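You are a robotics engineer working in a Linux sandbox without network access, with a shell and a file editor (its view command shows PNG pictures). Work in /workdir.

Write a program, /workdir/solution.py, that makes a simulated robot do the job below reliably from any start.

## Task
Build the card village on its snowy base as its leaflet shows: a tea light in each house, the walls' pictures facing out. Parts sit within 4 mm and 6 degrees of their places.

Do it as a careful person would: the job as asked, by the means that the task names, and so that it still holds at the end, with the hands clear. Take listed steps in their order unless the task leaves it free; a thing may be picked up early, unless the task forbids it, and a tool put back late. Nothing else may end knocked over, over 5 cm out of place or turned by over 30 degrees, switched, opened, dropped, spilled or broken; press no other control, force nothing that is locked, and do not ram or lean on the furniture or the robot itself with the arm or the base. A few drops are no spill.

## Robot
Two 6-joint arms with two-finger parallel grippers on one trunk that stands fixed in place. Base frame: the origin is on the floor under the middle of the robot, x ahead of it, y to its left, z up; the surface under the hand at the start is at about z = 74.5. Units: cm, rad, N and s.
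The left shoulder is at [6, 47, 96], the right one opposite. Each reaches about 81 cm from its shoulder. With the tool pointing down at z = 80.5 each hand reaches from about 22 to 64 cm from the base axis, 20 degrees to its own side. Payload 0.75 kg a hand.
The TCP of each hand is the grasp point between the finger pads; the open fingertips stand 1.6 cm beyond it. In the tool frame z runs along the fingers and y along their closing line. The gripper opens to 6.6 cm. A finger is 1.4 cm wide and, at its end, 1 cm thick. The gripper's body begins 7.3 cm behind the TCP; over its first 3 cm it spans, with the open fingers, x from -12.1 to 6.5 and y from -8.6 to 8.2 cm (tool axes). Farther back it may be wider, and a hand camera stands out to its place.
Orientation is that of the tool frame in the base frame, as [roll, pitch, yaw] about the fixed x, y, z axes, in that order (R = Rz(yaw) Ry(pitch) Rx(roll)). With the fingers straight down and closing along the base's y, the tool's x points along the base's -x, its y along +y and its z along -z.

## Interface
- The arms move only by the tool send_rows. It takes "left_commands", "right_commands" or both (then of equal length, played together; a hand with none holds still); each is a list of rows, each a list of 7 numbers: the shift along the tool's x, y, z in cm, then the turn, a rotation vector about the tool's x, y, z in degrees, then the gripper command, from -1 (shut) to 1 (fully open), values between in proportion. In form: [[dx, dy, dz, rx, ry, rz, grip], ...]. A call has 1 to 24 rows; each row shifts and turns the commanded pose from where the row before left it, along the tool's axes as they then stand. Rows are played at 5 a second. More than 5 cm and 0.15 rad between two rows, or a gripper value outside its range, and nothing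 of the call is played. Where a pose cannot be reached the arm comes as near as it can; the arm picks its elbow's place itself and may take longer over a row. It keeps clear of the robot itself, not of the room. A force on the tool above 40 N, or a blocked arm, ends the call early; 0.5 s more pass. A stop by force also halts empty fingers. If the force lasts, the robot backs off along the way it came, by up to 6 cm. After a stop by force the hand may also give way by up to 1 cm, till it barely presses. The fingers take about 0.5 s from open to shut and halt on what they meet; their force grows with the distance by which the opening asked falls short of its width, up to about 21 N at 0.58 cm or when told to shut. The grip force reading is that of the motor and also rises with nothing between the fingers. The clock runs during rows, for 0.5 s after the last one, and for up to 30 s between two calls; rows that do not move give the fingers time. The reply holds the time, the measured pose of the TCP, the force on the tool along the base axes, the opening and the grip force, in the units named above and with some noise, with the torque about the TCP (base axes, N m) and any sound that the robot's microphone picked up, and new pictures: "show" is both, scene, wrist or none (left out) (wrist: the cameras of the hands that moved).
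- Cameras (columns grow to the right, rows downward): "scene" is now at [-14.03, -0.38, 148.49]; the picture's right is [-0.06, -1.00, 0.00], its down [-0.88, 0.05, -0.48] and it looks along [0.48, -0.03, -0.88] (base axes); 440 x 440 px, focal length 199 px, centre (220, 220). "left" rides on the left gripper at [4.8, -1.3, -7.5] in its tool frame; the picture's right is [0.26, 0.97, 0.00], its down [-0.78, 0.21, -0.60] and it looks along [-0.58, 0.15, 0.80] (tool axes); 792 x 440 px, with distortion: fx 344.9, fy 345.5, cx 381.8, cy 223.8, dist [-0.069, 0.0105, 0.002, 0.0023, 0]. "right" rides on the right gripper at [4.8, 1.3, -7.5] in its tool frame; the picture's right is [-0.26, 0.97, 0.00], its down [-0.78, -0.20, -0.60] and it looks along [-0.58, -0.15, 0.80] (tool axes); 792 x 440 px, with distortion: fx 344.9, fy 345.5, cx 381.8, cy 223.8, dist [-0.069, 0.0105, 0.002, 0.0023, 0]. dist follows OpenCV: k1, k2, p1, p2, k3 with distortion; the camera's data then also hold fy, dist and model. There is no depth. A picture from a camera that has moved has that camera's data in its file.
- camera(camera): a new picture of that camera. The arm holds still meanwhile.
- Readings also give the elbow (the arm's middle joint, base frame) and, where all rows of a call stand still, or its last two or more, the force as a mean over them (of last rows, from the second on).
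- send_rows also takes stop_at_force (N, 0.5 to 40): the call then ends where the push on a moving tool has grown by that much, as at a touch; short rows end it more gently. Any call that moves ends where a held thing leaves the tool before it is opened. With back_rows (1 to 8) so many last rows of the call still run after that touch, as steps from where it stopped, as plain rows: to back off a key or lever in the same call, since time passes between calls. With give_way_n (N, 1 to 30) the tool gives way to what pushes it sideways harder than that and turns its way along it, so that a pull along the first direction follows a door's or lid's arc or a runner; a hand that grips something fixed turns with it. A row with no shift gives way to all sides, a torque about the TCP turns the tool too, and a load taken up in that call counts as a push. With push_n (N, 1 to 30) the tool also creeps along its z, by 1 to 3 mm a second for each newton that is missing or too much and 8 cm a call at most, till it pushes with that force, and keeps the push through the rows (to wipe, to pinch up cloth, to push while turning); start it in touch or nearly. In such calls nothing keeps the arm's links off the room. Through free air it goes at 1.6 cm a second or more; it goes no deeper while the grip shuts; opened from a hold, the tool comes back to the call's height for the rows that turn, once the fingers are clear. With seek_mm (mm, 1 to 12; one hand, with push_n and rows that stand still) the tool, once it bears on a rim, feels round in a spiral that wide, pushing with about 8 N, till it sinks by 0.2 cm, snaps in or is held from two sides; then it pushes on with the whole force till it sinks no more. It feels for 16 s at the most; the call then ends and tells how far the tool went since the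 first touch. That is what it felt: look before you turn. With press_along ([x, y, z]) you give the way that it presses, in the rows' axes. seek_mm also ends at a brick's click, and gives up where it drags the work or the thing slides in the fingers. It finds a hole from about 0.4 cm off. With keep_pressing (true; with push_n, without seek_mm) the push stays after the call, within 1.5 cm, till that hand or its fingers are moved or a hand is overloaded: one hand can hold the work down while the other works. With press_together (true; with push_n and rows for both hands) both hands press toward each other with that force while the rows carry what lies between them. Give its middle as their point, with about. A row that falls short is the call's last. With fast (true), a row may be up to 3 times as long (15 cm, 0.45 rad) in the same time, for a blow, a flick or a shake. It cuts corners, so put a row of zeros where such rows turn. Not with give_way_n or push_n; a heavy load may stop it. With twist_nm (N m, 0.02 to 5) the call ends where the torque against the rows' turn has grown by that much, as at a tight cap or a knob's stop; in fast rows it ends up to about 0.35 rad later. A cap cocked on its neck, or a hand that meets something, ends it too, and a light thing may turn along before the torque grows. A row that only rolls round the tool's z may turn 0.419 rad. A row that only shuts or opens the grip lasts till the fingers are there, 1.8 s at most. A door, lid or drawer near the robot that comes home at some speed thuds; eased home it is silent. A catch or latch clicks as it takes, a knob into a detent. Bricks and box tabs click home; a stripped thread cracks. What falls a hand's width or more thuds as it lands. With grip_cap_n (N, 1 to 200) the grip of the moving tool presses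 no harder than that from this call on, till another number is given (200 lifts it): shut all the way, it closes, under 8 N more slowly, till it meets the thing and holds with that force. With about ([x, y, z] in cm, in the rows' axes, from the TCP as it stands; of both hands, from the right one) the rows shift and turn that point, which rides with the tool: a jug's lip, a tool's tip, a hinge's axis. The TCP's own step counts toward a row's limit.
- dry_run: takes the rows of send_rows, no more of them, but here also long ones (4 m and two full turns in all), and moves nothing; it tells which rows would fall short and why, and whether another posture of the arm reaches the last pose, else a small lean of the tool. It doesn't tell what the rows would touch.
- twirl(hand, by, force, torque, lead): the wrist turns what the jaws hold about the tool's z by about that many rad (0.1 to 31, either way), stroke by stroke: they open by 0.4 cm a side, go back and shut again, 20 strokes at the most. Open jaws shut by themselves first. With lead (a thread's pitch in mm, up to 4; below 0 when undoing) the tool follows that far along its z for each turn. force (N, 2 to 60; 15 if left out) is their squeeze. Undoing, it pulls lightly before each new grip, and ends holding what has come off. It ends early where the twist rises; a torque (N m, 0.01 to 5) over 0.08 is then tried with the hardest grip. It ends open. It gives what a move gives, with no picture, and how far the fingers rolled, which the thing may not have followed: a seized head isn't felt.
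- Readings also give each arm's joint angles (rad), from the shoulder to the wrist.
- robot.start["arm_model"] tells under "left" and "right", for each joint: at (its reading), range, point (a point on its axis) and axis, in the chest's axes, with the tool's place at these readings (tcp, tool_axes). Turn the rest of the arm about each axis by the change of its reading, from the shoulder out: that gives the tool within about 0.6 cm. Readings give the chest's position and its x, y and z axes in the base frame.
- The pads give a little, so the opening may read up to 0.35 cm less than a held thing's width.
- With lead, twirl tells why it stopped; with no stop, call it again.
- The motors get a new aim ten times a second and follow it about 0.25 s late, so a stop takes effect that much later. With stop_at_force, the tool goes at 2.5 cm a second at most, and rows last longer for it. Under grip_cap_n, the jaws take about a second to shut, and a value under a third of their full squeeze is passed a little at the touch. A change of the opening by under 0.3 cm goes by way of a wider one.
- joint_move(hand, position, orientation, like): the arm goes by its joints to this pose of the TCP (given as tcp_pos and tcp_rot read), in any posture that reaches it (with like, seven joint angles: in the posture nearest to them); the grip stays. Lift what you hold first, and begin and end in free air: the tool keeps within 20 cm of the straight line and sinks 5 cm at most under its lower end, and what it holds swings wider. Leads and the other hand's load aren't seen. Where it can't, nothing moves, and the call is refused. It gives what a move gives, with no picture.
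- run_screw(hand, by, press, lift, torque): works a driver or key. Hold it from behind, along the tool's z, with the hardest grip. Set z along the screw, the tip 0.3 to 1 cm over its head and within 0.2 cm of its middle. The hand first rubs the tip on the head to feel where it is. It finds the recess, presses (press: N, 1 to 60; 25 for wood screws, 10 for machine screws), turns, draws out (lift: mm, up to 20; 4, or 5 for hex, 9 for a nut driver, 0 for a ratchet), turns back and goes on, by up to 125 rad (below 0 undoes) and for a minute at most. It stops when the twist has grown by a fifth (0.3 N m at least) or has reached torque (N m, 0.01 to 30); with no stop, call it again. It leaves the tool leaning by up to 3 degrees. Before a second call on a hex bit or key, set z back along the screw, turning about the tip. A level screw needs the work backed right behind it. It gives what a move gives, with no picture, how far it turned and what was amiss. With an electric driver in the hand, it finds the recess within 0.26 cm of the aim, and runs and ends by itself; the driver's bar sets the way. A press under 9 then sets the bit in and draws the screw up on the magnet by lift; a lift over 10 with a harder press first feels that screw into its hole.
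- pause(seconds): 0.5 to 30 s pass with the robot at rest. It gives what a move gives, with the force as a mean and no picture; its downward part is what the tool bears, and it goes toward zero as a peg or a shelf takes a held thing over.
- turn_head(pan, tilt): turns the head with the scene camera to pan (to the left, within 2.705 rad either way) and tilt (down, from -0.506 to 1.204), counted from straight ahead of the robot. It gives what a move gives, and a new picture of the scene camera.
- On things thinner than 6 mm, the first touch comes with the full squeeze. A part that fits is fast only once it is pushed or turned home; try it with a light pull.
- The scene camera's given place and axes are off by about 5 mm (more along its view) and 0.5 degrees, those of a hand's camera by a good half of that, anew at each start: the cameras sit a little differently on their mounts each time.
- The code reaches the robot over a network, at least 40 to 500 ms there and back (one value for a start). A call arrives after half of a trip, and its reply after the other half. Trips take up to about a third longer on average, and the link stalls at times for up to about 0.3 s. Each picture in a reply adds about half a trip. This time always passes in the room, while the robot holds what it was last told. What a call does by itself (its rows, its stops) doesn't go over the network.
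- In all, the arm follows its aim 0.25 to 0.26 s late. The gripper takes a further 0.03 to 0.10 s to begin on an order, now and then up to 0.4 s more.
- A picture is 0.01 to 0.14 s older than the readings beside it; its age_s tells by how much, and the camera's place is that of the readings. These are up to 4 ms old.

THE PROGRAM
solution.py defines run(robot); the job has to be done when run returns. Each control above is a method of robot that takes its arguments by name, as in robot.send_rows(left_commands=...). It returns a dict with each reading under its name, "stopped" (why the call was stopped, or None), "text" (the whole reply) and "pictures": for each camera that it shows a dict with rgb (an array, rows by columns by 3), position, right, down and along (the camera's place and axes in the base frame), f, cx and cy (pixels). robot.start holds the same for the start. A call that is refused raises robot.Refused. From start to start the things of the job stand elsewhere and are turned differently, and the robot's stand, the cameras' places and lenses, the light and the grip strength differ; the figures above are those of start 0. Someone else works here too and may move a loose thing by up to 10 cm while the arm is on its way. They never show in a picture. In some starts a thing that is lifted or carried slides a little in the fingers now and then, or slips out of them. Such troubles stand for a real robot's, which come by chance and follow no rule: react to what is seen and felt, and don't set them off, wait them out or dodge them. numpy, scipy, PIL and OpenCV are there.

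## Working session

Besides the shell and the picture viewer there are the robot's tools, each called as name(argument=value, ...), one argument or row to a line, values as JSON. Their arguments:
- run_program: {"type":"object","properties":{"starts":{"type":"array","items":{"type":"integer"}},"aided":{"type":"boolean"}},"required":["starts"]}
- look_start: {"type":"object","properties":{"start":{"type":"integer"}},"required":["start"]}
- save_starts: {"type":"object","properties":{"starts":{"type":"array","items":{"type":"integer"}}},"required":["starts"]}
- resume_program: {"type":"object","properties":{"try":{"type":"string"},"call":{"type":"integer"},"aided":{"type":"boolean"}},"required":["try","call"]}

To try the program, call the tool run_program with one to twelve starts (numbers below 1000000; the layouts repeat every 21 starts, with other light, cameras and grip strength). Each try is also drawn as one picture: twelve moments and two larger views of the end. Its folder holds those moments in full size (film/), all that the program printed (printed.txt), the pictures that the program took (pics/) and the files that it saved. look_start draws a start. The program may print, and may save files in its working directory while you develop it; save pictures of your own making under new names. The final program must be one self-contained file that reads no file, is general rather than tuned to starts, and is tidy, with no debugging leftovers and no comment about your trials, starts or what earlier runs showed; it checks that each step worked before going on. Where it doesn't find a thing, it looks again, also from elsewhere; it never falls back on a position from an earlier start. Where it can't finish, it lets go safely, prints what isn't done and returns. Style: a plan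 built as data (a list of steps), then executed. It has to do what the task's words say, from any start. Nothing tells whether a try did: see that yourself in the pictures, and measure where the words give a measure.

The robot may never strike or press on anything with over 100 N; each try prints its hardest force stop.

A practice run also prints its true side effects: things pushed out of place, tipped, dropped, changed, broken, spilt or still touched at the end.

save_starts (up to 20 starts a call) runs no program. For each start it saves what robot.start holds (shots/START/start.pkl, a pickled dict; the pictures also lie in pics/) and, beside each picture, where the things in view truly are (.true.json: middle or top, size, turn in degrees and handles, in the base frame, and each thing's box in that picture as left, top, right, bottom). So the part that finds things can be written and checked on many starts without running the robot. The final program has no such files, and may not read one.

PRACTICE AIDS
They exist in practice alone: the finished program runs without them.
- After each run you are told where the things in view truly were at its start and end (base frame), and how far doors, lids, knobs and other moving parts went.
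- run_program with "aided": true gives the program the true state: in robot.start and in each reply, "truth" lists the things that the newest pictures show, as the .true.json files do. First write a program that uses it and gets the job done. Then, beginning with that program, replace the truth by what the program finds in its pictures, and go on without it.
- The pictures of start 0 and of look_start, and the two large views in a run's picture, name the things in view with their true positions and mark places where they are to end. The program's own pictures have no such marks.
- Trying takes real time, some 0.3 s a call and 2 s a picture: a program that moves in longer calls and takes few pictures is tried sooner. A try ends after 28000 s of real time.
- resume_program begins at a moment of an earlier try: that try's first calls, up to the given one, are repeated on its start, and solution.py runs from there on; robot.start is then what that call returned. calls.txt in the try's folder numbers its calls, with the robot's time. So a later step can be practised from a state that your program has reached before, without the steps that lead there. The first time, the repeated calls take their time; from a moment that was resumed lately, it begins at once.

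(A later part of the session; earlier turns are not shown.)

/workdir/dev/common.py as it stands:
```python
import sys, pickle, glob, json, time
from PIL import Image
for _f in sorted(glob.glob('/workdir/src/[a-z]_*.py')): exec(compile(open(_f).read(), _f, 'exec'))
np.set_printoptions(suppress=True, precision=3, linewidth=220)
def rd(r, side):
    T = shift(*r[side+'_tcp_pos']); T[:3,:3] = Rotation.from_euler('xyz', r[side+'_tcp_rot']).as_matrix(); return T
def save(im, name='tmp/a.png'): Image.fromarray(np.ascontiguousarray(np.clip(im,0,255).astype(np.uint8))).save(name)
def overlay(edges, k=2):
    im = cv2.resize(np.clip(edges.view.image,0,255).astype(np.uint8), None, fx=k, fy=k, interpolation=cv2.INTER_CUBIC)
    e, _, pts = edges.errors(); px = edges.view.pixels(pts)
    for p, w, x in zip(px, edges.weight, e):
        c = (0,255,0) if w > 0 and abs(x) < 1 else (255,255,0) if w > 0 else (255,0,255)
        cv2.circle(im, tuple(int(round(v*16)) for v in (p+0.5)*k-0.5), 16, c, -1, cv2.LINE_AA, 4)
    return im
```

```bash
cd /workdir; cat src/g_route.py src/h_survey.py
```

```text
# ---------------------------------------------------------------- grips, places and routes

Grip = collections.namedtuple("Grip", "pose width price")       # the tool in a part's frame
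Visit = collections.namedtuple("Visit", "price place")          # how a hand serves a place
Leg = collections.namedtuple("Leg", "arm grip pick put")
Move = collections.namedtuple("Move", "job part price")
SPARE = 1.3         # how much wider than a part the fingers open
HOVER = 0.45        # how far above the mouth of its place a part is lined up
BACK = 5.0          # how far a hand stands back before it takes a part


@functools.lru_cache(None)
def grips(kind, colour):
    """The ways to hold a part, with the tool tilted about the line that the fingers close along."""
    found, eaves = [], EAVES.get(colour, 0)
    for tilt in range(-70, 71, 5):
        sine, tool = np.sin(tilt * DEG), turn(Y, -tilt)
        if kind == "light":
            choices = [(shift(0.5 * sine, 0, 0.6 + 0.7 * abs(sine)) @ tool @ shift(z=1.6), 3.8, 0),
                       (shift(0.4 * sine, 0, 1.95 + 0.7 * abs(sine)) @ tool @ shift(z=1.6), 0.9, 1.2)]
        elif kind == "roof":
            choices = [(turn(Z, side) @ shift(0.4 * sine, 0, tips + 0.3 * abs(sine)) @ tool @ shift(z=1.6), 1.7, 0)
                       for side, tips in ((0, 4.45), (90, 4.2))]
        else:
            spots = {"window": [(x, eaves - 0.4) for x in (-1.6, -0.8, 0, 1.5)], "short": [(0, 4.6)], "tall": [(0, 7.9)]}
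            choices = [(shift(-np.sign(tilt) * x, 0, z) @ tool @ shift(z=back) @ turn(Z, flip), CARD, 0.1 * abs(x) + 0.5 * back)
                       for x, z in spots.get(kind, [(0, eaves + 1.5), (1.5, eaves + 0.6)])
                       for back in (0, 0.7) for flip in ((0, 180) if colour else (0,))]
        found += [Grip(pose @ DOWN, width, price + (tilt / 70) ** 2) for pose, width, price in choices]
    return found


class Part(Body):
    """A piece of the village. Unless a hand holds it, it stands at a place; once that is the right one, it has a job."""

    def __init__(self, kind, colour, place):
        super().__init__(f"{colour} {kind}" if colour else kind, place.pose, part_shape(kind, colour))
        self.kind, self.colour, self.place, self.job = kind, colour, place, None
        self.lean, self.sure = 0.0, False       # how it leans in a slot of the base, and whether that was seen since the last touch

    @property
    def turns(self):
        """The turns about its upright that leave it looking the same."""
        return range(0, 360, 15 if self.kind == "light" else 360 if self.colour else 180)


class Place:
    """Where a part can stand, on a board or on the table; the height of its mouth, and of the stops on the way down to that."""

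    def __init__(self, board, offset, slot=None, mouth=TAB, stops=(2.6,)):
        self.board, self.offset, self.slot, self.mouth, self.stops = board, offset, slot, mouth, stops

    @property
    def pose(self):
        return self.board.pose @ self.offset if self.board else self.offset

    def above(self, height):
        return self.pose @ shift(z=height)

    def moved(self, change):
        return Place(self.board, self.offset @ change, self.slot, self.mouth, self.stops)


def on_table(pose):
    return Place(None, shift(*pose[:2, 3], TABLE) @ turn(Z, yaw(pose)), mouth=0.3)


def rack_places(rack):
    """What stands in the rack at first, and where."""
    for y, (first, names) in RACK_ROWS.items():
        for index, name in enumerate(names.split(", ")):
            colour, _, kind = name.rpartition(" ")
            yield kind, colour or None, Place(rack, shift(first + RACK_PITCH * index, y, -TAB * (kind == "tall")), kind)


class Job:
    """One place of the leaflet that is to be filled."""

    def __init__(self, base, task, lean, needs):
        self.task, (self.kind, self.house), self.place = task, task[:2], village_place(base, *task)
        self.lean, self.needs = lean, needs

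    def takes(self, part):
        return part.kind == self.kind and part.colour in (None, self.house) and not part.job


def village_place(base, kind, house, side=0):
    """Where the leaflet puts a part."""
    plot, lawn, eaves = shift(*PLOTS[house]), shift(*LAWNS[house]), EAVES[house]
    if kind == "light":
        return Place(base, plot, mouth=0.4)
    if kind == "roof":
        return Place(base, plot @ shift(z=eaves - 0.49), mouth=0, stops=(4.5, 1.5))
    if kind == "short":
        return Place(base, lawn, kind)
    if kind == "tall":
        return Place(base, lawn @ turn(Z, 90), mouth=3.0, stops=(7.6, 6.5, 5.0))
    stops = (eaves + 2.6, eaves + 1.2, 3.2) if kind == "window" else (2.6,)
    return Place(base, plot @ turn(Z, side) @ shift(y=-WALL_OFFSET), kind, TAB, stops)


class Router(Bench):
    """Works out with which hand and grip each part gets from where it is to where it belongs."""

    def __init__(self, robot):
        super().__init__(robot)
        self.mishaps = []       # hand poses at which something has gone wrong
        self.rack_home, self.first_places = None, []        # where the rack and the loose parts stood at first

    def wariness(self, arm, pose):
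        return sum(np.exp(-np.dot(apart(pose, bad), (0.3, 0.04)) ** 2) for culprit, bad in self.mishaps if culprit is arm)

    def visits(self, part, place, choices, points, only=None, onward=np.eye(4)):
        """The best visit to a place for each arm and grip that can make one, and can also follow a move onward from there."""
        poses, best = np.array([grip.pose for grip in choices]), {}
        points = points[np.linalg.norm(points - place.pose[:3, 3] - 12 * Z, axis=1) < 30]
        for arm, spot in itertools.product(self.arms, [place.moved(turn(Z, angle)) for angle in part.turns]):
            tools = np.array([spot.pose @ poses, spot.pose @ poses @ shift(z=-BACK)]
                             + [spot.above(stop) @ poses for stop in spot.stops] + [onward @ spot.pose @ poses])
            q, ease = arm.postures(tools)
            ease, jump = ease.min(0), np.ptp(np.nan_to_num(q), axis=0).max(-1)
            for index in np.flatnonzero((ease > 0.26) & (jump < 1.6)):
                key, grip = (arm, index), choices[index]
                price = 4 * max(0.6 - ease[index], 0) ** 2 + self.wariness(arm, tools[0, index])
                if (only is not None and key not in only) or (key in best and best[key].price <= price):
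                    continue
                gap = 9
                for stop, tool in enumerate(tools[:-1, index]):
                    hand = hand_shape(arm.side, grip.width + SPARE * (stop < 2))
                    gap = min(gap, hand.gap(tool, points), headroom(apply(tool, hand.corners), TABLE - 0.6))
                    if gap < 0.3:
                        break
                else:
                    price += 1.5 * max(1.3 - gap, 0) ** 2
                    if key not in best or price < best[key].price:
                        best[key] = Visit(price, spot)
        return best

    def vacant(self, place, part):
        """Whether no other part stands at a place, except for the half that a fir is to cross."""
        return all(other is part or apart(place.pose, other.pose)[0] > 1 or (other.job and not place.slot) for other in self.parts)

    def clearings(self, part, points):
        """Places where the table is bare enough for a part."""
        spots = self.first_places + [on_table(self.base.pose @ shift(x, y) @ turn(Z, slant))
                                     for x in (-30, -22, -10, 0, 10, 22, 30) for y in (-12, -5, 2, 12)
                                     for slant in ((0, 45) if part.kind == "roof" else (0,))]
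        return [spot for spot in spots if spot.pose[0, 3] > LEDGE[0] + 10 and part.shape.gap(spot.pose, points) > 0.9
                and not Body("", spot.pose, part.shape).covers(self.litter, 0.3).any()]

    def stations(self, part, points):
        """Free places where a part can be set down, to be taken up anew."""
        if part.kind in ("light", "roof"):
            return self.clearings(part, points)
        slots = [place for _, _, place in rack_places(self.rack)]
        slots += [village_place(self.base, kind, house, side) for house in PLOTS for kind, side in WALL_SIDES + (("short", 0),)]
        others = self.obstacles(part, self.base, self.rack)
        return [slot.moved(turn(Z, flip)) for slot in slots for flip in ((0, 180) if part.colour else (0,))
                if 0 <= TAB_WIDTH[slot.slot] - TAB_WIDTH[part.kind] < 1.3
                and part.shape.gap(slot.pose, others) > (-0.02 if slot.slot == part.kind else 0.35)
                and self.vacant(slot, part)]

    def routes(self, part, goal):
        """The price and the legs of the cheapest route with one leg, then with up to two, then three."""
        points, choices = self.obstacles(part), grips(part.kind, part.colour)

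        def leg(picks, puts):
            prices = {key: 1 + choices[key[1]].price + picks[key].price + puts[key].price for key in picks if key in puts}
            if not prices:
                return np.inf, []
            key = min(prices, key=prices.get)
            return prices[key], [Leg(key[0], choices[key[1]], picks[key], puts[key])]

        def cheapest(*routes):
            return min(((sum(price for price, _ in legs), [leg for _, one in legs for leg in one]) for legs in routes),
                       key=lambda route: route[0])

        if part.place:
            first = self.visits(part, part.place, choices, points)
        else:
            arm = self.holder(part)
            first = {(arm, len(choices)): Visit(0, None)}
            choices = choices + [Grip(inverse(arm.hold), round(arm.opening, 1), 0)]
        last = self.visits(part, goal, choices, points)
        stations = self.stations(part, points) if first and last else []
        best = leg(first, last)
        yield best
        stops = [self.visits(part, station, choices, points, {*first, *last}) for station in stations]
        starts, ends = [leg(first, stop) for stop in stops], [leg(stop, last) for stop in stops]
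        best = cheapest([best], *zip(starts, ends))
        yield best
        stops = [self.visits(part, station, choices, points) for station in stations]
        yield cheapest([best], *((starts[i], leg(stops[i], stops[j]), ends[j])
                                 for i, j in itertools.permutations(range(len(stops)), 2) if starts[i][1] and ends[j][1]))

    def route(self, part, goal):
        """The price and the legs of a good route; the price is infinite if there is none."""
        for count, (price, legs) in enumerate(self.routes(part, goal)):
            if price < count + 2.3:
                break
        return price, legs

    @contextlib.contextmanager
    def supposing(self):
        """Lets things be moved in thought, and puts them back."""
        before = [(thing, vars(thing).copy()) for thing in self.things + self.arms]
        try:
            yield
        finally:
            for thing, state in before:
                vars(thing).update(state)

    def stand(self, thing, pose):
        """Takes a thing, with all that is on it, to stand on the table at a pose."""
        for part in self.riders(thing)[1:]:
            part.pose = pose @ inverse(thing.pose) @ part.pose
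        thing.pose = pose
        if isinstance(thing, Part):
            thing.place = on_table(pose)

    def schedule(self, jobs, patience):
        """An order for the jobs of one step in which each part has a route: a list of moves, or None."""
        if not jobs:
            return []
        parts = [arm.held for arm in self.arms if arm.held] or self.parts
        prices = {(job, part): self.route(part, job.place)[0] for job in jobs for part in parts
                  if job.takes(part) and self.vacant(job.place, part)}

        def with_twin(choice):
            rest = [min(price, 12) for (job, part), price in prices.items()
                    if job.takes(choice[1]) and job is not choice[0] and part is not choice[1]]
            return prices[choice] + 0.9 * sum(rest)
        for job, part in sorted((choice for choice in prices if prices[choice] < np.inf), key=with_twin):
            with self.supposing():
                part.place, part.pose, part.job = job.place, job.place.pose, job
                for arm in self.arms:
                    arm.held = None
                moves = self.schedule([other for other in jobs if other is not job], patience)
            if moves is not None:
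                return [Move(job, part, prices[job, part])] + moves
            if next(patience, None) is None:
                break
        return None

    def hardship(self, steps):
        """How hard the parts of these steps are to take up, with most weight on the first step."""
        total, gone = 0, []
        for jobs in steps:
            parts = [part for part in self.parts if any(job.takes(part) for job in jobs)]
            for part in parts:
                choices = grips(part.kind, part.colour)
                visits = self.visits(part, part.place, choices, self.obstacles(part, *gone))
                total += (1 if gone else 3) * min([3] + [visit.price + 0.2 * choices[index].price for (_, index), visit in visits.items()])
            gone += parts
        return total

    def in_the_way(self, pose):
        """The loose parts that the rack would meet at a pose."""
        return [part for part in self.grounded[2:] if self.rack.shape.gap(pose, apply(part.pose, part.shape.dots)) < 0.7]

    def handier_rack(self, steps):
        """Where the rack, hardly moved from its first place, makes the parts easier to take up; None if nowhere."""
        points = self.obstacles(*self.riders(self.rack), *self.grounded[2:])
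        least = min(0.7, self.rack.shape.gap(self.rack.pose, points))
        best, goal = self.hardship(steps) - 0.7, None
        for x, y, angle in itertools.product((0, -1.2, -2.4, -3.6), (-3, -1.5, 0, 1.5, 3), (-10, -5, -2.5, 0, 2.5, 5, 10)):
            pose = shift(x, y) @ self.rack_home @ turn(Z, angle)
            if np.hypot(x, y) < 3.95 and self.rack.shape.gap(pose, points) >= least:
                effort = np.dot(apart(self.rack.pose, pose), (0.08, 0.03)) + 2 * len(self.in_the_way(pose))
                with self.supposing():
                    self.stand(self.rack, pose)
                    best, goal = min((best, goal), (self.hardship(steps) + effort, pose), key=lambda choice: choice[0])
        return goal


# ---------------------------------------------------------------- finding the things

LOOSE = ("light", "light", "roof", "roof")
SEARCH = {"base": (1.5, range(0, 360, 8), 0.2), "rack": (1.5, range(0, 360, 5), 0.09),      # pitch, turns, least merit
          "roof": (1.5, range(0, 180, 15), 0.3), "light": (1.0, [0], 0.3)}


class Surveyor(Router):
    """Finds the things on the table, and finds them again when they have moved."""

    def overlook(self, pan):
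        """A new view from the head."""
        picture = self.robot.turn_head(pan=pan, tilt=1.0)["pictures"]["scene"]
        pose = shift(*picture["position"])
        pose[:3, :3] = Rotation.from_matrix(np.transpose([picture[axis] for axis in ("right", "down", "along")])).as_matrix()
        arms = [Body(b.name, b.pose, b.shape) for arm in self.arms for b in (arm.hand, arm.forearm)]
        return View(picture, Body("head", pose), np.eye(4), self.balance["scene"], arms)

    def find(self, thing, views, spots, unturned=False):
        """Searches pictures for a thing that stands on the table among some spots; tells whether it was found."""
        riders, (pitch, yaws, least) = self.riders(thing), SEARCH[thing.name]
        if unturned:
            pitch, yaws = 0.7, yaw(thing.pose) + np.arange(-6, 7, 2)
        others = [other for other in self.things if other not in riders]
        grid = box(*(np.arange(low - 2, high + 2, pitch) for low, high in zip(spots.min(0)[:2], spots.max(0)[:2])),
                   [TABLE if isinstance(thing, Part) else TABLE + BOARD])
        for other in others:
            grid = grid[~other.covers(grid, 0.5)]
        poses = steps(np.array([[*spot, 0, 0, angle * DEG] for spot in grid for angle in yaws]))
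        finds = [(0, thing.pose)]
        for rating, pose in hunt(views, riders, poses, spread(pitch, pitch, 0, 0, 0, np.ptp(yaws[:2])), others):
            self.stand(thing, pose)
            sets, _ = fit(views, riders, riders + others, [self.tie(body, 1) for body in riders], (6, 4, 2.5, 1.5))
            good, total = support(sets, *riders)
            self.note("candidate", thing.name, rating, good, total, between(np.eye(4), thing.pose)[[0, 1, 5]] / (1, 1, DEG))
            if good > 30 and rating * good / total > least:
                finds.append((rating * good * good / total, thing.pose))
        self.stand(thing, max(finds, key=lambda find: find[0])[1])
        return len(finds) > 1

    def scan(self, arm, spots):
        """Adds a view from where an arm's camera sees most of those spots that have been seen least."""
        def seen(view):
            return view.sees(spots, self.parts, 10) * np.minimum(35 / np.linalg.norm(spots - view.pose[:3, 3], axis=1), 1) ** 2
        need = 0.25 ** sum(map(seen, self.views), np.zeros(len(spots)))
        odds = need * np.exp(-np.linalg.norm(spots - shoulder(arm.side), axis=1) / 20)
        places = [q for target in self.dice.choice(spots, 5, p=odds / odds.sum())
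                  for q in self.viewpoints(arm, target, (24, 44), (45, 90), 10)]
        self.watch([Outlook(need @ seen(self.imagine(arm, q)), arm, q) for q in places])
        self.look(arm)
        self.views += self.latest

    def find_boards(self):
        """Finds the base and the rack from the head; returns the view that shows them."""
        for pan in (0.0, 0.4, -0.4):
            self.base, self.rack, self.parts = Body("base", np.eye(4), base_shape()), None, []
            view = self.overlook(pan)
            self.rebalance(view, "scene", TABLETOP, WOOD)
            if self.find(self.base, [view], TABLETOP):
                self.whiten(view, "scene")
                self.rack = Body("rack", np.eye(4), rack_shape())
                self.parts = [Part(*card) for card in rack_places(self.rack)]
                if self.find(self.rack, [view], TABLETOP):
                    return view
        raise Trouble("the base and the rack are not in sight")

    def survey(self):
        """Finds everything, calibrates both arms and maps what else stands about."""
        for arm in self.arms:
            self.park(arm)
        relief, missing = Relief(), list(LOOSE)
        self.views, self.doubted = [self.find_boards()], []
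        spots = TABLETOP[self.rack.covers(TABLETOP, 28) & (abs(TABLETOP[:, 1] - self.rack.pose[1, 3]) < 42)]

        def chart(views):
            for view in views:
                relief.carve(view, self.parts)
            self.clutter, self.litter = relief.surface(self.things), relief.points[~relief.bare(self.things), 0]
        chart(self.views)
        for arm in self.arms:
            self.calibrate(arm)
            chart(self.views)
            for _ in range(3):
                self.scan(arm, spots)
                chart(self.latest)
            self.park(arm)
        for arm in self.arms * 3:
            for kind in missing[:]:
                part = Part(kind, None, on_table(np.eye(4)))
                if self.find(part, self.views, spots):
                    self.parts.append(part)
                    missing.remove(kind)
            if not missing:
                self.rack_home, self.first_places = self.rack.pose, [part.place for part in self.grounded[2:]]
                self.floor = LOW
                return chart([])
            self.scan(arm, spots)
            chart(self.latest)
            self.park(arm)
        raise Trouble(f"a {missing[0]} is not to be found")

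    def track(self):
        """Finds again whatever may have been moved."""
        while self.doubted:
            thing, self.views, self.floor = self.doubted[0], [], HIGH
            before, spots = thing.pose, TABLETOP[np.linalg.norm(TABLETOP - thing.pose[:3, 3], axis=1) < 14]
            marks = np.array([body.pose[:3, 3] for body in self.riders(thing) if len(body.shape.patches)])
            sights = TABLETOP[(np.linalg.norm(TABLETOP[:, None] - marks, axis=-1) < 12).any(1)]
            near, far = sorted(self.arms, key=lambda arm: np.linalg.norm(shoulder(arm.side) - marks.mean(0)))
            for arm in (near, near, far, near, far):
                with contextlib.suppress(NoWay):
                    self.park(self.other(arm))
                    self.scan(arm, sights)
                    if self.find(thing, self.views, spots, unturned=True) or self.find(thing, self.views, spots):
                        break
            else:
                raise Trouble(f"the {thing.name} is not to be found")
            self.note("found", thing.name, between(before, thing.pose) / spread(1, 1))
            self.doubted.remove(thing)
            self.trusted.append(thing)
        self.floor = LOW

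    def examine(self, part, again=False):
        """Looks at a part with the free hand that can see it best; if again, then from somewhere else."""
        for arm in self.arms:
            if arm.held or again:
                self.park(arm)
        eyes = [view.pose[:3, 3] for view in self.latest if again]
        outlooks = [outlook for arm in self.arms if not arm.held for outlook in self.outlooks(arm, part, [part.pose])]
        sets = self.look(self.watch([outlook for outlook in outlooks if all(
            np.linalg.norm((outlook.arm.tool(outlook.q) @ outlook.arm.mounting)[:3, 3] - eye) > 8 for eye in eyes)]))
        self.note("examined", part.name, support(sets, part), sets=sets)
        return sets

    def resight(self, part, sets, pivot, sizes):
        """If pictures confirm little of a part, tries other poses about a pivot; tells whether one fits clearly better."""
        good, total = support(sets, part)
        before = best = part.pose
        if good < 0.5 * total:
            bar = 1.3 * good + 30
            for move in steps(self.dice.normal(0, 1, (30, 6)) * spread(*sizes) * np.linspace(0, 1.3, 30)[:, None]):
                part.pose = pivot @ move @ inverse(pivot) @ before
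                trial, _ = fit(self.latest, [part], self.things, [Tie(part, part.pose, (0.2, 2))], (12, 6, 3, 1.5))
                found, shown = support(trial, part)
                if found > max(bar, 0.5 * shown):
                    bar, best = found, part.pose
            self.note("resight", part.name, good, total, bar, between(before, best) / spread(1, 1))
        part.pose = best
        return best is not before
```

```bash
cd /workdir; cat src/i_build.py; cat dev/harness.py dev/aid.py dev/e17.py
```

```text
# ---------------------------------------------------------------- taking and placing parts

AIM = {"light": (0.07, 0.07, 0.35, 1.5, 1.5, 6), "roof": (0.15, 0.12, 0.22, 1.5, 1.5, 1.5), "tall": (0.12, 0.12, 0.35, 1.2, 1.2, 2)}
AIM_CARD = (0.15, 0.08, 0.35, 1.2, 1.2, 1.2)


def sighted(sets, *bodies):
    good, total = support(sets, *bodies)
    return good >= max(12, 0.25 * total)


def belied(sets, *bodies):
    good, total = support(sets, *bodies)
    return good < 0.25 * total - 4


class Builder(Surveyor):
    """Takes parts up, sets them down and checks each step in its pictures."""

    errand = ()     # the places between which a part was last carried

    def go(self, arm, pose):
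        arm.trim = np.eye(4)
        q = arm.posture(pose, 0.15)
        if q is None:
            raise NoWay(f"the {arm.side} hand does not reach there")
        self.travel(arm, q)

    @contextlib.contextmanager
    def attempt(self, arm, pose):
        """Remembers the pose that a hand was making for, if that goes wrong."""
        try:
            yield
        except Trouble:
            if not self.doubted:
                self.mishaps.append((arm, pose))
            raise

    def stir(self, pose):
        """Takes the cards near a pose to have been touched."""
        for card in self.slotted:
            card.sure &= np.linalg.norm((card.pose - pose)[:2, 3]) > 7.5

    def reach_round(self, part, arm, grip, place):
        """Brings the open fingers round a part."""
        self.park(self.other(arm))
        part.lean *= np.sign(place.pose[:3, 0] @ part.pose[:3, 0])
        part.place, part.pose = place, place.pose @ turn(X, part.lean)
        arm.jaws(self.roomy(arm, place.pose @ grip.pose, grip.width + SPARE))
        self.go(arm, place.pose @ grip.pose @ shift(z=-BACK))
        sets = self.look(arm)
        if not place.board and self.resight(part, sets, part.pose, (0.7, 0.7, 0, 0, 0, 8)):
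            self.stand(part, part.pose)
            self.doubted = [thing for thing in self.doubted if thing is not part]
            sets = self.look(arm)
        self.note("before", part.name, support(sets, part), arm.grip, sets=sets)
        if not (sighted(sets, part) or place.board and sighted(sets, *self.riders(place.board))):
            self.doubted = list(dict.fromkeys([place.board or part] + self.doubted))
        if self.doubted:
            raise Trouble(f"the {self.doubted[0].name} is not where it was")
        arm.line(part.place.pose @ grip.pose)

    def grasp(self, part, arm, grip, place):
        """Shuts a hand on a part."""
        self.reach_round(part, arm, grip, place)
        try:
            if arm.settle(part.place.pose @ grip.pose, np.eye(4), (0.2, 0.1, 0.25, 0.8, 2, 0.8)) > 3:
                raise Trouble(f"the fingers do not get round the {part.name}")
            arm.jaws(0)
            self.note("shut", arm.opening, between(part.place.pose @ grip.pose, arm.hand.pose) / spread(1, 1))
            if abs(arm.opening - grip.width + 0.07) > 0.12 + 0.15 * grip.width:
                raise Trouble(f"the fingers missed the {part.name}")
        except Trouble:
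            self.let_go(arm, grip.width)
            raise

    def lift(self, arm, place):
        """Draws a held part up from its place, and shakes it loose where it jams."""
        for stop in place.stops[::-1]:
            for _ in range(4):
                arm.line(place.above(stop) @ inverse(arm.hold))
                self.note("lifted", between(place.above(stop), arm.held.pose) / spread(1, 1), arm.strain)
                if between(place.pose, arm.held.pose)[2] > stop - 1.1:
                    break
                arm.wriggle()
            else:
                raise Trouble(f"the {arm.held.name} does not come free")
        self.stir(place.pose)

    def take(self, part, leg):
        arm = leg.arm
        with self.attempt(arm, leg.pick.place.pose @ leg.grip.pose):
            self.grasp(part, arm, leg.grip, leg.pick.place)
            place, part.place, part.job, part.lean = part.place, None, None, 0.0
            arm.held, arm.hold = part, inverse(leg.grip.pose)
            self.lift(arm, place)

    def pinch(self, card, arm, grip, lean):
        """Closes the fingers loosely round a card in its slot, such that it is left at a lean."""
        goal, wide = card.place.pose @ shift(y=-lean * DEG * grip[2, 3]) @ grip, arm.grip
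        for _ in range(3):
            left = arm.settle(goal, np.eye(4), (0.4, 0.06, 0.4, 1.2, 3, 1.5))
            if left > 3:
                return
            arm.jaws(CARD + 0.2 + 0.045 * abs(lean))
            off = between(goal, arm.hand.pose)[1]
            self.note("pinched", card.name, lean, left, between(goal, arm.hand.pose) / spread(1, 1), arm.opening)
            arm.jaws(wide)
            card.lean, card.pose = lean, card.place.pose @ turn(X, lean)
            if abs(off) < 0.13:
                return

    def open_up(self, arm, width):
        if arm.strain > 0.6:
            arm.relax()
        arm.jaws(self.roomy(arm, arm.hand.pose, width + SPARE))
        arm.held = None

    def back_off(self, arm):
        self.stir(arm.hand.pose)
        poses = [arm.hand.pose @ shift(z=-back) for back in np.linspace(BACK, 0, 6)]
        arm.line(max(poses, key=lambda pose: arm.posture(pose, 0.15) is not None))

    def let_go(self, arm, width):
        self.open_up(arm, width)
        self.back_off(arm)

    def check_load(self, arm, eye, place):
        """Sees how a part lies in the fingers, and where its place is; tells whether the part was seen well."""
        part, sets = arm.held, self.look(arm, eye)
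        if self.resight(part, sets, arm.hand.pose, (0.6, 0, 0.6, 0, 10, 0)):
            arm.hold = inverse(arm.hand.pose) @ part.pose
            sets = self.look(arm, eye)
        self.note("load", [support([s], part) for s in sets], arm.opening, sets=sets)
        if place.board in self.doubted:
            raise Trouble(f"the {place.board.name} is not where it was")
        if arm.opening < 0.1 or belied(sets, part):
            raise Trouble(f"the {part.name} is not seen in the fingers")
        return sighted(sets, part)

    def insert(self, arm, eye, place, aim):
        """Lines a held part up with the mouth of its place and lowers it home, in several tries if need be."""
        part, bias, home = arm.held, np.zeros(2), max(0.3 if place.slot else 0.2, place.mouth - 1)

        def off():
            return between(place.pose, part.pose)[:3]
        for _ in range(8):
            left = arm.settle(place.pose @ shift(*bias, place.mouth + 0.1), arm.hold, aim, HOVER - 0.1)
            self.note("settled", left, between(place.pose, part.pose) / spread(1, 1))
            arm.sink(off()[2] - place.mouth + 0.35, upright=False)
            self.note("plunged", between(place.pose, part.pose) / spread(1, 1), arm.strain)
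            if off()[2] < place.mouth - 0.15 or (abs(off()[:2]) < np.multiply(aim[:2], 2.2)).all():
                if off()[2] > 1.5:
                    arm.line(place.above(0.8) @ inverse(arm.hold))
                    self.note("slid", between(place.pose, part.pose) / spread(1, 1), arm.strain)
                arm.sink(np.clip(off()[2] + 0.1, 0.1, 1))
                self.note("sunk", between(place.pose, part.pose) / spread(1, 1), arm.strain)
                if off()[2] > home / 2 + 0.05:
                    arm.wriggle()
                    self.note("wriggled", between(place.pose, part.pose) / spread(1, 1), arm.strain)
                self.check_load(arm, eye, place)
                self.note("in", between(place.pose, part.pose) / spread(1, 1))
                if off()[2] < home:
                    return
            bias = np.clip(bias - 0.2 * off()[:2], -0.15, 0.15)
            arm.line(place.above(place.mouth + HOVER + 0.2) @ inverse(arm.hold))
            self.check_load(arm, eye, place)
        raise Trouble(f"the {part.name} does not go in")

    def lower(self, arm, eye, place):
        """Takes a held part down to its place, or back up if that fails. A roof stops just short, so as not to drag the walls."""
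        aim = AIM.get(arm.held.kind, AIM_CARD)
        try:
            for stop in place.stops[1:]:
                arm.line(place.above(stop) @ inverse(arm.hold))
                self.note("way", between(place.above(stop), arm.held.pose) / spread(1, 1), arm.strain)
                if arm.settle(place.above(stop), arm.hold, (0.12, 0.15, 0.4, 1.5, 1.5, 2)) > 4:
                    raise Trouble(f"the {arm.held.name} is held up on its way down")
            if len(place.stops) > 1:
                self.check_load(arm, eye, place)
            if place.mouth:
                arm.line(place.above(place.mouth + HOVER) @ inverse(arm.hold))
                self.note("way", between(place.above(place.mouth + HOVER), arm.held.pose) / spread(1, 1), arm.strain)
                self.insert(arm, eye, place, aim)
            elif arm.settle(place.above(0.35), arm.hold, aim) > 2:
                raise Trouble(f"the {arm.held.name} does not come down on its place")
            self.note("down", between(place.pose, arm.held.pose) / spread(1, 1), arm.strain)
        except Trouble:
            for stop in place.stops[::-1]:
                if stop > between(place.pose, arm.held.pose)[2]:
                    arm.line(place.above(stop) @ inverse(arm.hold))
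            self.stir(place.pose)
            raise

    def put(self, part, leg, lean=None):
        """Sets a held part down, and leaves it at a lean if one is given."""
        arm, eye, place = leg.arm, self.other(leg.arm), leg.put.place
        with self.attempt(arm, place.pose @ leg.grip.pose):
            poses = [place.above(height) for height in (place.stops[0], place.mouth + HOVER)]
            hands = [pose @ inverse(arm.hold) for pose in (*poses[::-1], place.pose)]
            self.park(eye)
            self.go(arm, hands[1])
            ghosts = [Body("", hand, arm.hand.shape) for hand in hands + [hands[2] @ shift(z=-BACK)]]
            self.watch(self.outlooks(eye, part, poses, ghosts))
            if not self.check_load(arm, eye, place):
                raise Trouble(f"the {part.name} is hard to see in the fingers")
            self.note("hover", between(poses[0], part.pose) / spread(1, 1), "hold", between(inverse(leg.grip.pose), arm.hold) / spread(1, 1))
            if np.greater(apart(leg.grip.pose, inverse(arm.hold)), (1, 6)).any():
                raise Trouble(f"the {part.name} has slid in the fingers")
            self.lower(arm, eye, place)
            self.open_up(arm, leg.grip.width)
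            part.place, part.pose = place, place.pose
            if lean is not None:
                self.pinch(part, arm, inverse(arm.hold), lean)
            self.back_off(arm)
            self.check_placed(part, self.look(arm, eye))

    def check_placed(self, part, sets):
        """Makes sure that a part stands at its place; if not, notes where it does."""
        place, middle = part.place, shift(*part.shape.corners.mean(0))
        self.note("placed", support(sets, part), between(place.pose, part.pose) / spread(1, 1), sets=sets)
        if self.resight(part, sets, place.pose, (0.4, 0.3, 0.4, 6, 5, 5)) or sighted(sets, part):
            lean = np.clip(between(place.pose, part.pose)[3] / DEG, -LEAN, LEAN) if place.slot else 0
            if place.board and np.greater(apart(place.pose @ turn(X, lean) @ middle, part.pose @ middle), (0.33, 4.5)).any():
                part.place, part.job, part.lean = place.moved(inverse(place.pose) @ part.pose), None, 0.0
                raise Trouble(f"the {part.name} sits askew")

    def carry(self, part, legs, lean=None):
        for leg in legs:
            self.note("LEG", part.name, leg.arm.side, between(DOWN, leg.grip.pose) / spread(1, 1))
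            self.errand = [visit.place for visit in (leg.pick, leg.put) if visit.place]
            if part.place:
                self.take(part, leg)
            self.put(part, leg, lean if leg is legs[-1] else None)
            self.trusted = []

    def deliver(self, part, job):
        legs = self.route(part, job.place)[1]
        if not legs:
            raise NoWay(f"no hand can take the {part.name} to its place")
        self.carry(part, legs, job.lean)
        part.job = job
        self.note("DONE", job.house, job.kind)

    def set_aside(self, part, *ghosts):
        """Stands a part at the free place that is easiest to get to, clear of some ghosts."""
        points = np.vstack([self.obstacles(part)] + [apply(ghost.pose, ghost.shape.dots) for ghost in ghosts])
        routes = [next(self.routes(part, station)) for station in self.stations(part, points)]
        legs = min(routes, key=lambda route: route[0], default=(np.inf, []))[1]
        if not legs:
            raise NoWay(f"there is no place for the {part.name}")
        self.carry(part, legs)

    def lay_down(self, part):
        """Lets go of a held part just above the bare table."""
        arm = self.holder(part)
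        room = self.gauge(arm)
        for spot, angle in itertools.product(self.clearings(part, self.obstacles()), range(0, 360, 45)):
            pose = spot.above(0.5 - part.shape.corners[:, 2].min()) @ turn(Z, angle) @ inverse(arm.hold)
            if all(q is not None and room(q)[0] > 0.3 for q in map(arm.posture, (pose, shift(z=BACK) @ pose))):
                self.go(arm, shift(z=BACK) @ pose)
                arm.line(pose)
                self.stand(part, part.pose)
                return self.let_go(arm, arm.opening)

    def recover(self):
        """Looks for a part that has left the fingers: at the places that it was between, on a board below, on the table."""
        for arm in self.arms:
            if arm.held and arm.opening < 0.1:
                part, arm.held, fall = arm.held, None, on_table(arm.held.pose).pose
                places = sorted(self.errand, key=lambda place: apart(place.pose, fall)[0])
                places += [Place(board, inverse(board.pose) @ shift(z=BOARD) @ fall, mouth=0.3) for board in (self.base, self.rack)
                           if part.kind in LOOSE and board.covers(fall[:3, 3], 0)]
                if any(self.rests_at(part, place) for place in places):
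                    return
                if part.kind not in LOOSE:
                    self.parts.remove(part)
                    raise Lost(f"the {part.name} has fallen over")
                self.stand(part, fall)
                self.doubted.append(part)

    def rests_at(self, part, place):
        """Tells whether a part is seen at or near a place, and if so notes just where."""
        for again in (False, True):
            part.place, part.pose = place, place.pose
            with contextlib.suppress(NoWay):
                sets = self.examine(part, again)
                good, total = support(sets, part)
                if good > max(30, total / 2) or self.resight(part, sets, place.pose, (0.7, 0.7, 0.2, 3, 3, 8)):
                    part.place = place.moved(inverse(place.pose) @ part.pose) if place.board else on_table(part.pose)
                    return True
        self.doubted = [thing for thing in self.doubted if thing is not part]
        return False

    def plumb(self, card, lean):
        """Leaves a card that stands in the base at another lean."""
        choices = [grip._replace(width=CARD + 0.16 * grip.pose[2, 3]) for grip in grips(card.kind, card.colour)]
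        visits = self.visits(card, Place(self.base, card.place.offset, card.place.slot, stops=()), choices, self.obstacles(card))
        if not visits:
            raise NoWay(f"no hand can set the {card.name} straight")
        arm, index = min(visits, key=lambda key: visits[key].price + 0.5 * choices[key[1]].price - 0.3 * choices[key[1]].pose[2, 3])
        grip, place = choices[index], card.place.moved(inverse(card.place.offset) @ visits[arm, index].place.offset)
        self.note("PLUMB", card.name, arm.side, card.lean, lean, between(DOWN, grip.pose) / spread(1, 1))
        with self.attempt(arm, place.pose @ grip.pose):
            self.reach_round(card, arm, grip, place)
            self.pinch(card, arm, grip.pose, lean)
            self.back_off(arm)
            self.note("plumbed", sets=self.look(arm))

    def tow(self, goal):
        """Draws the rack a little way over the table, by a low card that lies in line with the table's drag."""
        for part in self.in_the_way(goal):
            self.set_aside(part, Body("", shift(x=-1) @ goal, self.rack.shape))
        change, feet = goal @ inverse(self.rack.pose), apply(self.rack.pose, box(range(-24, 25, 4), (-4, 4), [0]))
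        drag, offers = unit(apply(change, feet) - feet), []
        for card in self.riders(self.rack)[1:]:
            choices, twist = grips(card.kind, card.colour), abs(np.cross(feet - card.pose[:3, 3], drag)[:, 2].mean())
            for (arm, index), visit in self.visits(card, card.place, choices, self.obstacles(card), onward=change).items():
                grip = choices[index]
                price = visit.price + grip.price + 0.15 * twist + 0.1 * (grip.pose[2, 3] + 5 * (card.kind == "tall"))
                offers.append((price, card, arm, grip, visit.place))
        if not offers:
            raise NoWay("no hand can draw the rack")
        _, card, arm, grip, place = min(offers, key=lambda offer: offer[0])
        self.note("TOW", card.name, arm.side, between(self.rack.pose, goal) / spread(1, 1))
        with self.attempt(arm, place.pose @ grip.pose):
            self.grasp(card, arm, grip, place)
            start = arm.hand.pose
            try:
                arm.line(goal @ inverse(self.rack.pose) @ start, 0.3)
                left = arm.settle(goal @ inverse(self.rack.pose) @ start, np.eye(4), (0.3, 0.3, 0.3, 2.5, 2.5, 1.5), effort=3)
                self.note("drawn", left, arm.strain)
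            finally:
                moved = arm.hand.pose @ inverse(start) @ self.rack.pose
                pivot = apply(moved, place.offset[:3, 3])[:2]
                self.stand(self.rack, shift(*pivot, TABLE + BOARD) @ turn(Z, yaw(moved)) @ shift(*-place.offset[:2, 3]))
                self.doubted.append(self.rack)
                self.let_go(arm, CARD)
        self.track()
        self.note("towed", between(goal, self.rack.pose) / spread(1, 1))


import pickle, time, os, io, resource, traceback
from PIL import Image
np.set_printoptions(suppress=True, precision=2, linewidth=200)
def overlay(edges, k=2):
    im = cv2.resize(np.clip(edges.view.image,0,255).astype(np.uint8), None, fx=k, fy=k, interpolation=cv2.INTER_CUBIC)
    e, _, pts = edges.errors(); px = edges.view.pixels(pts)
    for p, w, x in zip(px, edges.weight, e):
        c = (0,255,0) if w > 0 and abs(x) < 1 else (255,255,0) if w > 0 else (255,0,255)
        cv2.circle(im, tuple(int(round(v*16)) for v in (p+0.5)*k-0.5), 16, c, -1, cv2.LINE_AA, 4)
    return im[::-1, ::-1] if edges.view.size[0] > 500 else im
CLOCK=dict(pic=0,move=0,t0=time.time()); MOVES=[]; LOG=[None]
def say(*w):
    if LOG[0] is None: LOG[0]=open('notes.txt','w')
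    print(*w,file=LOG[0],flush=True)
class Spy:
    def __init__(s, robot, n=0): s.r, s.n, s.start, s.Refused, s.log, s.last = robot, n, robot.start, robot.Refused, [], robot.start
    def __getattr__(s, name):
        if name.startswith('__'): raise AttributeError(name)
        f = getattr(s.r, name)
        def g(**kw):
            t=time.time(); out = f(**kw); CLOCK['pic' if out.get('pictures') else 'move']+=time.time()-t; s.n += 1; s.last = out
            s.log.append((s.n, name, kw, {k: v for k, v in out.items() if k not in ('pictures', 'text')}))
            for l in out['text'].split('\n'):
                if not l.startswith(('left_', 'right_', 'clock', 'chest', 'head pan')) and 'joints allow' not in l and l.strip() and name != 'camera' and name != 'turn_head': say('   !', s.n, l[:200])
            return out
        return g
def fmt(w):
    if isinstance(w, (tuple, list, np.ndarray)):
        if len(w) and isinstance(w[0], (tuple, list)): return ' '.join(map(fmt,w))
        try: return '[' + ' '.join(str(x) if isinstance(x,(int,np.integer)) else f'{float(x):.2f}' for x in w) + ']'
        except Exception: return str(w)
    return f'{w:.2f}' if isinstance(w, (float, np.floating)) else str(w)
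def note(self, *words, sets=None):
    say(self.robot.n, *map(fmt, words))
    for i, e in enumerate(sets or []):
        Image.fromarray(np.ascontiguousarray(overlay(e))).save(f'o{self.robot.n:04d}_{i}.jpg', quality=85)
Bench.note = note
_play=Arm.play
def play(self, aims, **o):
    q,a=self.q,self.aim
    try: _play(self, aims, **o)
    finally: MOVES.append((self.robot.n,self.side,q,a,np.array(aims),self.q,self.lead.copy()))
Arm.play=play
PNG={}
class P(pickle.Pickler):
    def persistent_id(s, o):
        if isinstance(o, Spy): return 'robot'
        if isinstance(o, Shape): return 'shape'
        if isinstance(o, np.ndarray) and o.ndim==3 and o.size>300000:
            if o.dtype!=np.uint8: return 'shape'
            if id(o) not in PNG:
                if len(PNG)>40: PNG.pop(next(iter(PNG)))
                PNG[id(o)]=o,cv2.imencode('.png',o,[cv2.IMWRITE_PNG_COMPRESSION,1])[1].tobytes()
            return PNG[id(o)][1]
        if isinstance(o, type) and globals().get(o.__name__) is o and o.__module__ != 'builtins' and not hasattr(collections,o.__name__): return o.__name__
def keep(b, name=None):
    with open(name or f'state{b.robot.n:04d}.pkl', 'wb') as f: P(f).dump(b)
def restore(path, robot):
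    class U(pickle.Unpickler):
        def persistent_load(s, pid):
            if isinstance(pid,bytes): return cv2.imdecode(np.frombuffer(pid,np.uint8),1)
            return robot if pid == 'robot' else None if pid=='shape' else globals()[pid]
    b=U(open(path, 'rb')).load()
    if b.base: b.base.shape=base_shape()
    if b.rack: b.rack.shape=rack_shape()
    for p in b.parts:
        p.shape=part_shape(p.kind,p.colour); vars(p).setdefault('lean',0.0); vars(p).setdefault('sure',False)
        if p.place and not hasattr(p.place,'stops'): p.place.stops=(2.6,)
    vars(b).setdefault('plumbings',collections.Counter()); vars(b).setdefault('litter',np.zeros((0,3))); vars(b).setdefault('first_places',[])
    for a in b.arms: a.forearm.shape=forearm_shape(); a.refresh()
    for v in getattr(b,'views',[])+getattr(b,'latest',[]):
        v.__dict__.pop('image',None)
        for x in v.arms: x.shape=forearm_shape() if 'forearm' in x.name else hand_shape(x.name.split()[0],6.6)
    return b
_shoot=Bench.shoot
def shoot(self,*arms):
    views=_shoot(self,*arms); self.shot=arms; v,l,r=self.views,getattr(self,'latest',[]),getattr(self,'relief',None); self.views=self.latest=[]; self.relief=None
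    keep(self,f'look{self.robot.n:04d}.pkl'); self.views,self.latest,self.relief=v,l,r; return views
Bench.shoot=shoot
def dump(b):
    print('calls',b.robot.n,'real',round(time.time()-CLOCK['t0']),'pic',round(CLOCK['pic']),'move',round(CLOCK['move']),'cpu',round(time.process_time()),'MB',resource.getrusage(0).ru_maxrss//1024)
    pickle.dump(b.robot.log, open('log.pkl', 'wb')); pickle.dump(MOVES,open('moves.pkl','wb'))

def from_truth(b, truth, leaf=17):
    t=[t for t in truth if t['name']=='village base'][0]
    b.base=Body('base',shift(*t['centre'][:2],TABLE+BOARD)@turn(Z,t['yaw']),base_shape()); 
    g={t['size'][2]:np.array(t['centre'][:2]) for t in truth if t['name']=='gable wall'}
    d={t['size'][2]:np.array(t['centre'][:2]) for t in truth if t['name']=='door wall'}
    v=g[11.0]-d[11.0]; R=shift(*g[9.0],TABLE+BOARD)@turn(Z,np.degrees(np.arctan2(v[1],v[0])))@shift(3.15,-3.1)
    b.rack=Body('rack',R,rack_shape()); 
    b.parts=[Part(*x) for x in rack_places(b.rack)]
    for t in truth:
        if t['name'] in('snowy roof','battery tea light'):
            b.parts.append(Part('roof' if 'roof' in t['name'] else 'light',None,on_table(shift(*t['centre'][:2])@turn(Z,t['yaw']))))
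    b.clutter=apply(R,[(u,leaf+h*0.35,h-1.4) for u in range(-26,22) for h in range(0,26)]+[(u,v,4) for u in range(-50,-32) for v in range(-22,5)])
LEAF=[17.5,18,17,17,14,16,21,15,16,11,20,12,15,11,12,12,19,18,19,14,15]

_run=run; _init=Foreman.__init__; B=[]
def _i(self,*a): _init(self,*a); B.append(self)
Foreman.__init__=_i
_deliver=Builder.deliver
def deliver(self,*a): _deliver(self,*a); self.views=[]
Builder.deliver=deliver
_survey=Surveyor.survey
def survey(self): _survey(self); keep(self,'survey.pkl')
Surveyor.survey=survey
_note=Bench.note
def note2(self,*w,**k):
    _note(self,*w,**k)
    if w[0]=='TROUBLE': say(''.join('  @'+f.name for f in traceback.extract_tb(w[1].__traceback__))); keep(self,f'trouble{self.robot.n:04d}.pkl')
Bench.note=note2
def run(robot):
    robot=Spy(robot)
    try: _run(robot)
    except Exception as e:
        say(traceback.format_exc()); print(repr(e)); keep(B[0],'crash.pkl')
    finally: dump(B[0])
```

```bash
cd /workdir; ls runs | tail -12; cat dev/ev.py; python dev/ev.py 023_start112 023_start113 023_start120 023_start116 2>&1 | cut -c1-220 | head -150
```

```text
022_start31
022_start42
022_start44
022_start45
023_start110
023_start111
023_start112
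023_start113
023_start114
023_start116
023_start120
023_start123
# events only
import sys,re
for run in sys.argv[1:]:
    L=open(f'runs/{run}/notes.txt').read().split('\n'); out=[]
    cnt=lambda k: sum(len(l.split())>1 and l.split()[1]==k for l in L)
    print('==',run,{k:cnt(k) for k in ('LEG','plunged','wriggled','PLUMB','examined','TOW')},'blind',sum('examined' in l and int(re.search(r'\[(\d+)',l).group(1))<20 for l in L))
    for l in L:
        w=l.split()
        if len(w)<2: continue
        if w[0]=='!' or 'Error' in l or w[1] in ('TROUBLE','towed','found','doubted','fallen') or w[0].startswith('@') or w[1]=='resight' and not re.search(r'\[-?0.00 -?0.00 -?0.00 -?0.00',l): print('  ',l.strip().replace('@work  @advance  ','').replace('@deliver  @deliver  ','')[:150])
        if w[1] in('way','lifted','sunk','plunged','wriggled','down','drawn') and float(w[-1])>1.5: print('   strain',l[:100])
    print('  ',[l for l in L if ' leans ' in l][-1][:250].replace('window','w').replace('red-','r').replace('blue-','b'))
== 023_start112 {'LEG': 22, 'plunged': 18, 'wriggled': 0, 'PLUMB': 3, 'examined': 20, 'TOW': 0} blind 0
   113 resight light 29 88 74 [0.15 -0.03 -0.07 0.77 1.97 0.00]
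   641 TROUBLE no clear way for the right hand
   @carry  @put  @go  @travel  @clear_way
   642 TROUBLE no clear way for the right hand
   @carry  @put  @go  @travel  @clear_way
   923 leans rw:0.6? short:0.1 bw:0.1 rdoor:0.1? short:-0.2 rw:0.4? bdoor:0.2 rgable:-0.1 bw:-0.1? bgable:-0.5
== 023_start113 {'LEG': 18, 'plunged': 16, 'wriggled': 1, 'PLUMB': 4, 'examined': 24, 'TOW': 0} blind 0
   106 doubted roof 1 109
   106 TROUBLE the roof is not where it was
   @carry  @take  @grasp  @reach_round
   111 found roof [5.20 1.03 0.00 0.00 -0.00 -0.81]
   893 leans rw:-0.0 short:-0.2 bw:0.2? rdoor:-0.1 short:0.1 rw:0.7? bdoor:-0.2 rgable:-0.1? bw:0.1 bgable:0.1
== 023_start120 {'LEG': 20, 'plunged': 20, 'wriggled': 0, 'PLUMB': 3, 'examined': 24, 'TOW': 1} blind 0
   369 found rack [0.15 0.00 -0.02 -0.01 0.01 -0.16]
   369 towed [0.34 0.26 -0.02 -0.01 0.01 0.03]
   486 doubted roof 3 174
   508 found roof [2.07 5.51 -0.00 0.00 0.00 -3.89]
   966 leans rw:0.2 short:0.3 bw:0.4 rdoor:-0.1 short:1.0 rw:0.0? bdoor:-0.1 rgable:-0.1 bw:0.0 bgable:-0.1
== 023_start116 {'LEG': 18, 'plunged': 17, 'wriggled': 1, 'PLUMB': 5, 'examined': 19, 'TOW': 1} blind 0
   116 found rack [0.06 0.16 -0.00 0.00 -0.00 0.42]
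   116 towed [0.13 0.23 0.00 0.00 -0.01 0.79]
   154 doubted light 2 48
   154 resight light 2 48 34 [-0.36 0.25 -0.40 0.22 0.02 1.09]
   417 resight red window 29 83 71 [0.49 -0.01 -0.06 0.09 -0.26 -0.03]
   905 leans rw:0.2 short:0.0 bw:0.2 rdoor:-0.2 short:-0.2 rw:0.1? bdoor:-0.2 rgable:0.0 bw:0.0? bgable:-0.1
```

```bash
cd /workdir; grep -v ' leans \| candidate ' runs/023_start112/notes.txt | awk '$1>=600 && $1<=720' | cut -c1-200; ls runs/023_start112 | grep -v '^o0\|^look' ; cat dev/l1.py dev/sh.py
```

```text
605 before roof [122 124] 5.00
607 shut 1.69 [0.11 -0.05 0.11 -0.05 0.08 -0.13]
608 lifted [-0.12 -0.10 0.30 -0.62 0.43 0.08] 0.16
617 load [64 97] [109 129] 1.69
617 hover [-0.08 0.32 -0.20 1.38 0.02 0.33] hold [0.05 0.12 0.11 1.26 -0.18 0.35]
618 way [-0.04 -0.06 -0.36 -0.14 0.12 -0.05] 0.10
619 load [51 97] [101 129] 1.69
621 down [0.00 0.04 0.21 -0.38 0.25 -0.02] 0.02
624 placed [194 260] [0.03 0.01 -0.04 0.80 0.09 0.10]
624 DONE red roof
624 LEG roof right [0.85 0.00 -5.79 0.00 -45.00 0.00]
634 before roof [56 58] 5.00
639 shut 1.67 [-0.10 -0.14 0.06 -0.33 0.05 -0.05]
640 lifted [-0.29 -0.20 -0.94 -0.34 0.90 0.28] 0.92
641 TROUBLE no clear way for the right hand
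641 schedule ['roof:2.2']
641 LEG roof right [0.85 0.00 -5.79 0.00 -45.00 0.00]
642 TROUBLE no clear way for the right hand
642 schedule ['roof:2.0']
642 LEG roof right [0.85 0.00 -5.79 0.00 -45.00 0.00]
652 load [49 52] [56 98] 1.67
652 hover [-0.04 -0.03 -0.33 -0.45 0.55 -0.37] hold [-0.11 -0.06 0.02 -0.60 0.29 -0.52]
653 way [0.06 0.15 -0.23 0.04 0.09 0.36] 0.17
656 settled 0.60 [-0.27 -0.06 0.74 -0.28 0.90 0.56]
657 plunged [0.27 0.04 0.06 0.25 -0.31 0.56] 0.18
658 sunk [0.35 0.04 0.03 0.24 -0.66 0.57] 0.10
659 load [44 51] [74 95] 1.67
659 in [0.24 0.05 0.07 0.21 -0.37 0.73]
659 down [0.24 0.05 0.07 0.21 -0.37 0.73] 0.07
662 placed [127 158] [0.00 0.00 0.01 -0.00 0.00 0.00]
662 LEG roof right [-0.00 0.00 -5.80 -0.00 0.00 -90.00]
672 before roof [126 146] 5.00
676 shut 1.67 [-0.05 0.14 -0.39 -0.34 0.43 0.13]
677 lifted [0.08 -0.03 0.19 -0.13 0.19 -0.06] 0.21
686 load [90 115] [55 98] 1.67
686 hover [0.07 0.02 0.10 -0.25 -0.26 -0.65] hold [-0.06 0.00 -0.24 0.30 0.06 -0.60]
687 way [0.06 -0.15 0.04 -0.05 -0.22 -0.22] 0.18
688 load [76 115] [56 98] 1.67
689 down [-0.12 -0.07 0.47 1.08 0.46 0.08] 0.09
692 placed [172 241] [0.00 -0.08 -0.07 0.23 -0.02 -0.07]
692 DONE blue roof
697 examined red door [74 120]
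709 examined red door [84 136]
716 examined red door [66 120]
calls.txt
film
film.png
log.pkl
moves.pkl
notes.txt
pics
printed.txt
solution.py
survey.pkl
trouble0641.pkl
trouble0642.pkl
exec(open('dev/common.py').read()); exec(open('dev/harness.py').read())
class R: n=0
Bench.note=lambda *a,**k: None
def load(f):
    b=restore(f,R()); b.shoot=lambda *arms:[b.imagine(a,a.q) for a in arms]; return b
def label(b,p):
    o=p.place.offset; h='r' if o[0,3]<0 else 'b'
    return h+p.kind[0]+('' if p.kind!='window' else 'i' if abs(o[0,3])<4 else 'o')
if __name__=='__main__':
  run=sys.argv[1]
  for f in sorted(glob.glob(f'runs/{run}/look*.pkl')):
    n=int(f[-8:-4])
    if not int(sys.argv[2])<=n<=int(sys.argv[3]): continue
    b=load(f); b.look(*b.shot); out=[]
    for p in b.riders(b.base)[1:]:
        if not p.place.slot: continue
        res=[]
        for lean in (-5.7,0,5.7):
            p.pose=p.place.pose@turn(X,lean)
            sets,_=fit(b.latest,[p],b.things,[Tie(p,p.pose,(0.08,0.04,0.03,0.6,0.2,0.3))],(3,1.5))
            w=sum((e.weight*(abs(e.errors()[0])<1)).sum() for e in sets)
            res.append((w,between(p.place.pose,p.pose)[3]/DEG))
        p.pose=p.place.pose
        k=int(np.argmax([r[0] for r in res])); s=sorted(r[0] for r in res)
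        if s[2]>8: out.append(f"{label(b,p)}:{'-0+'[k]}{abs(res[k][1]):.1f}({s[2]:.0f}/{s[1]:.0f})")
    print(n,''.join(a.side[0] for a in b.shot),*out,flush=True)
import sys, numpy as np
from PIL import Image
# sh.py cols scale crop(x0,y0,x1,y1 or -) files...
cols, scale, crop, files = int(sys.argv[1]), float(sys.argv[2]), sys.argv[3], sys.argv[4:]
ims=[]
for f in files:
    im=Image.open(f).convert('RGB')
    if f.endswith(('left.png','right.png')): im=im.rotate(180).resize((1584,880),Image.LANCZOS)
    if crop!='-': im=im.crop(tuple(map(int,crop.split(','))))
    ims.append(im.resize((int(im.size[0]*scale),int(im.size[1]*scale)),Image.LANCZOS))
w,h=max(i.size[0] for i in ims),max(i.size[1] for i in ims)
W=Image.new('RGB',(cols*w,((len(ims)+cols-1)//cols)*h))
for i,im in enumerate(ims): W.paste(im,((i%cols)*w,(i//cols)*h))
W.save('/workdir/tmp/b.png')
```

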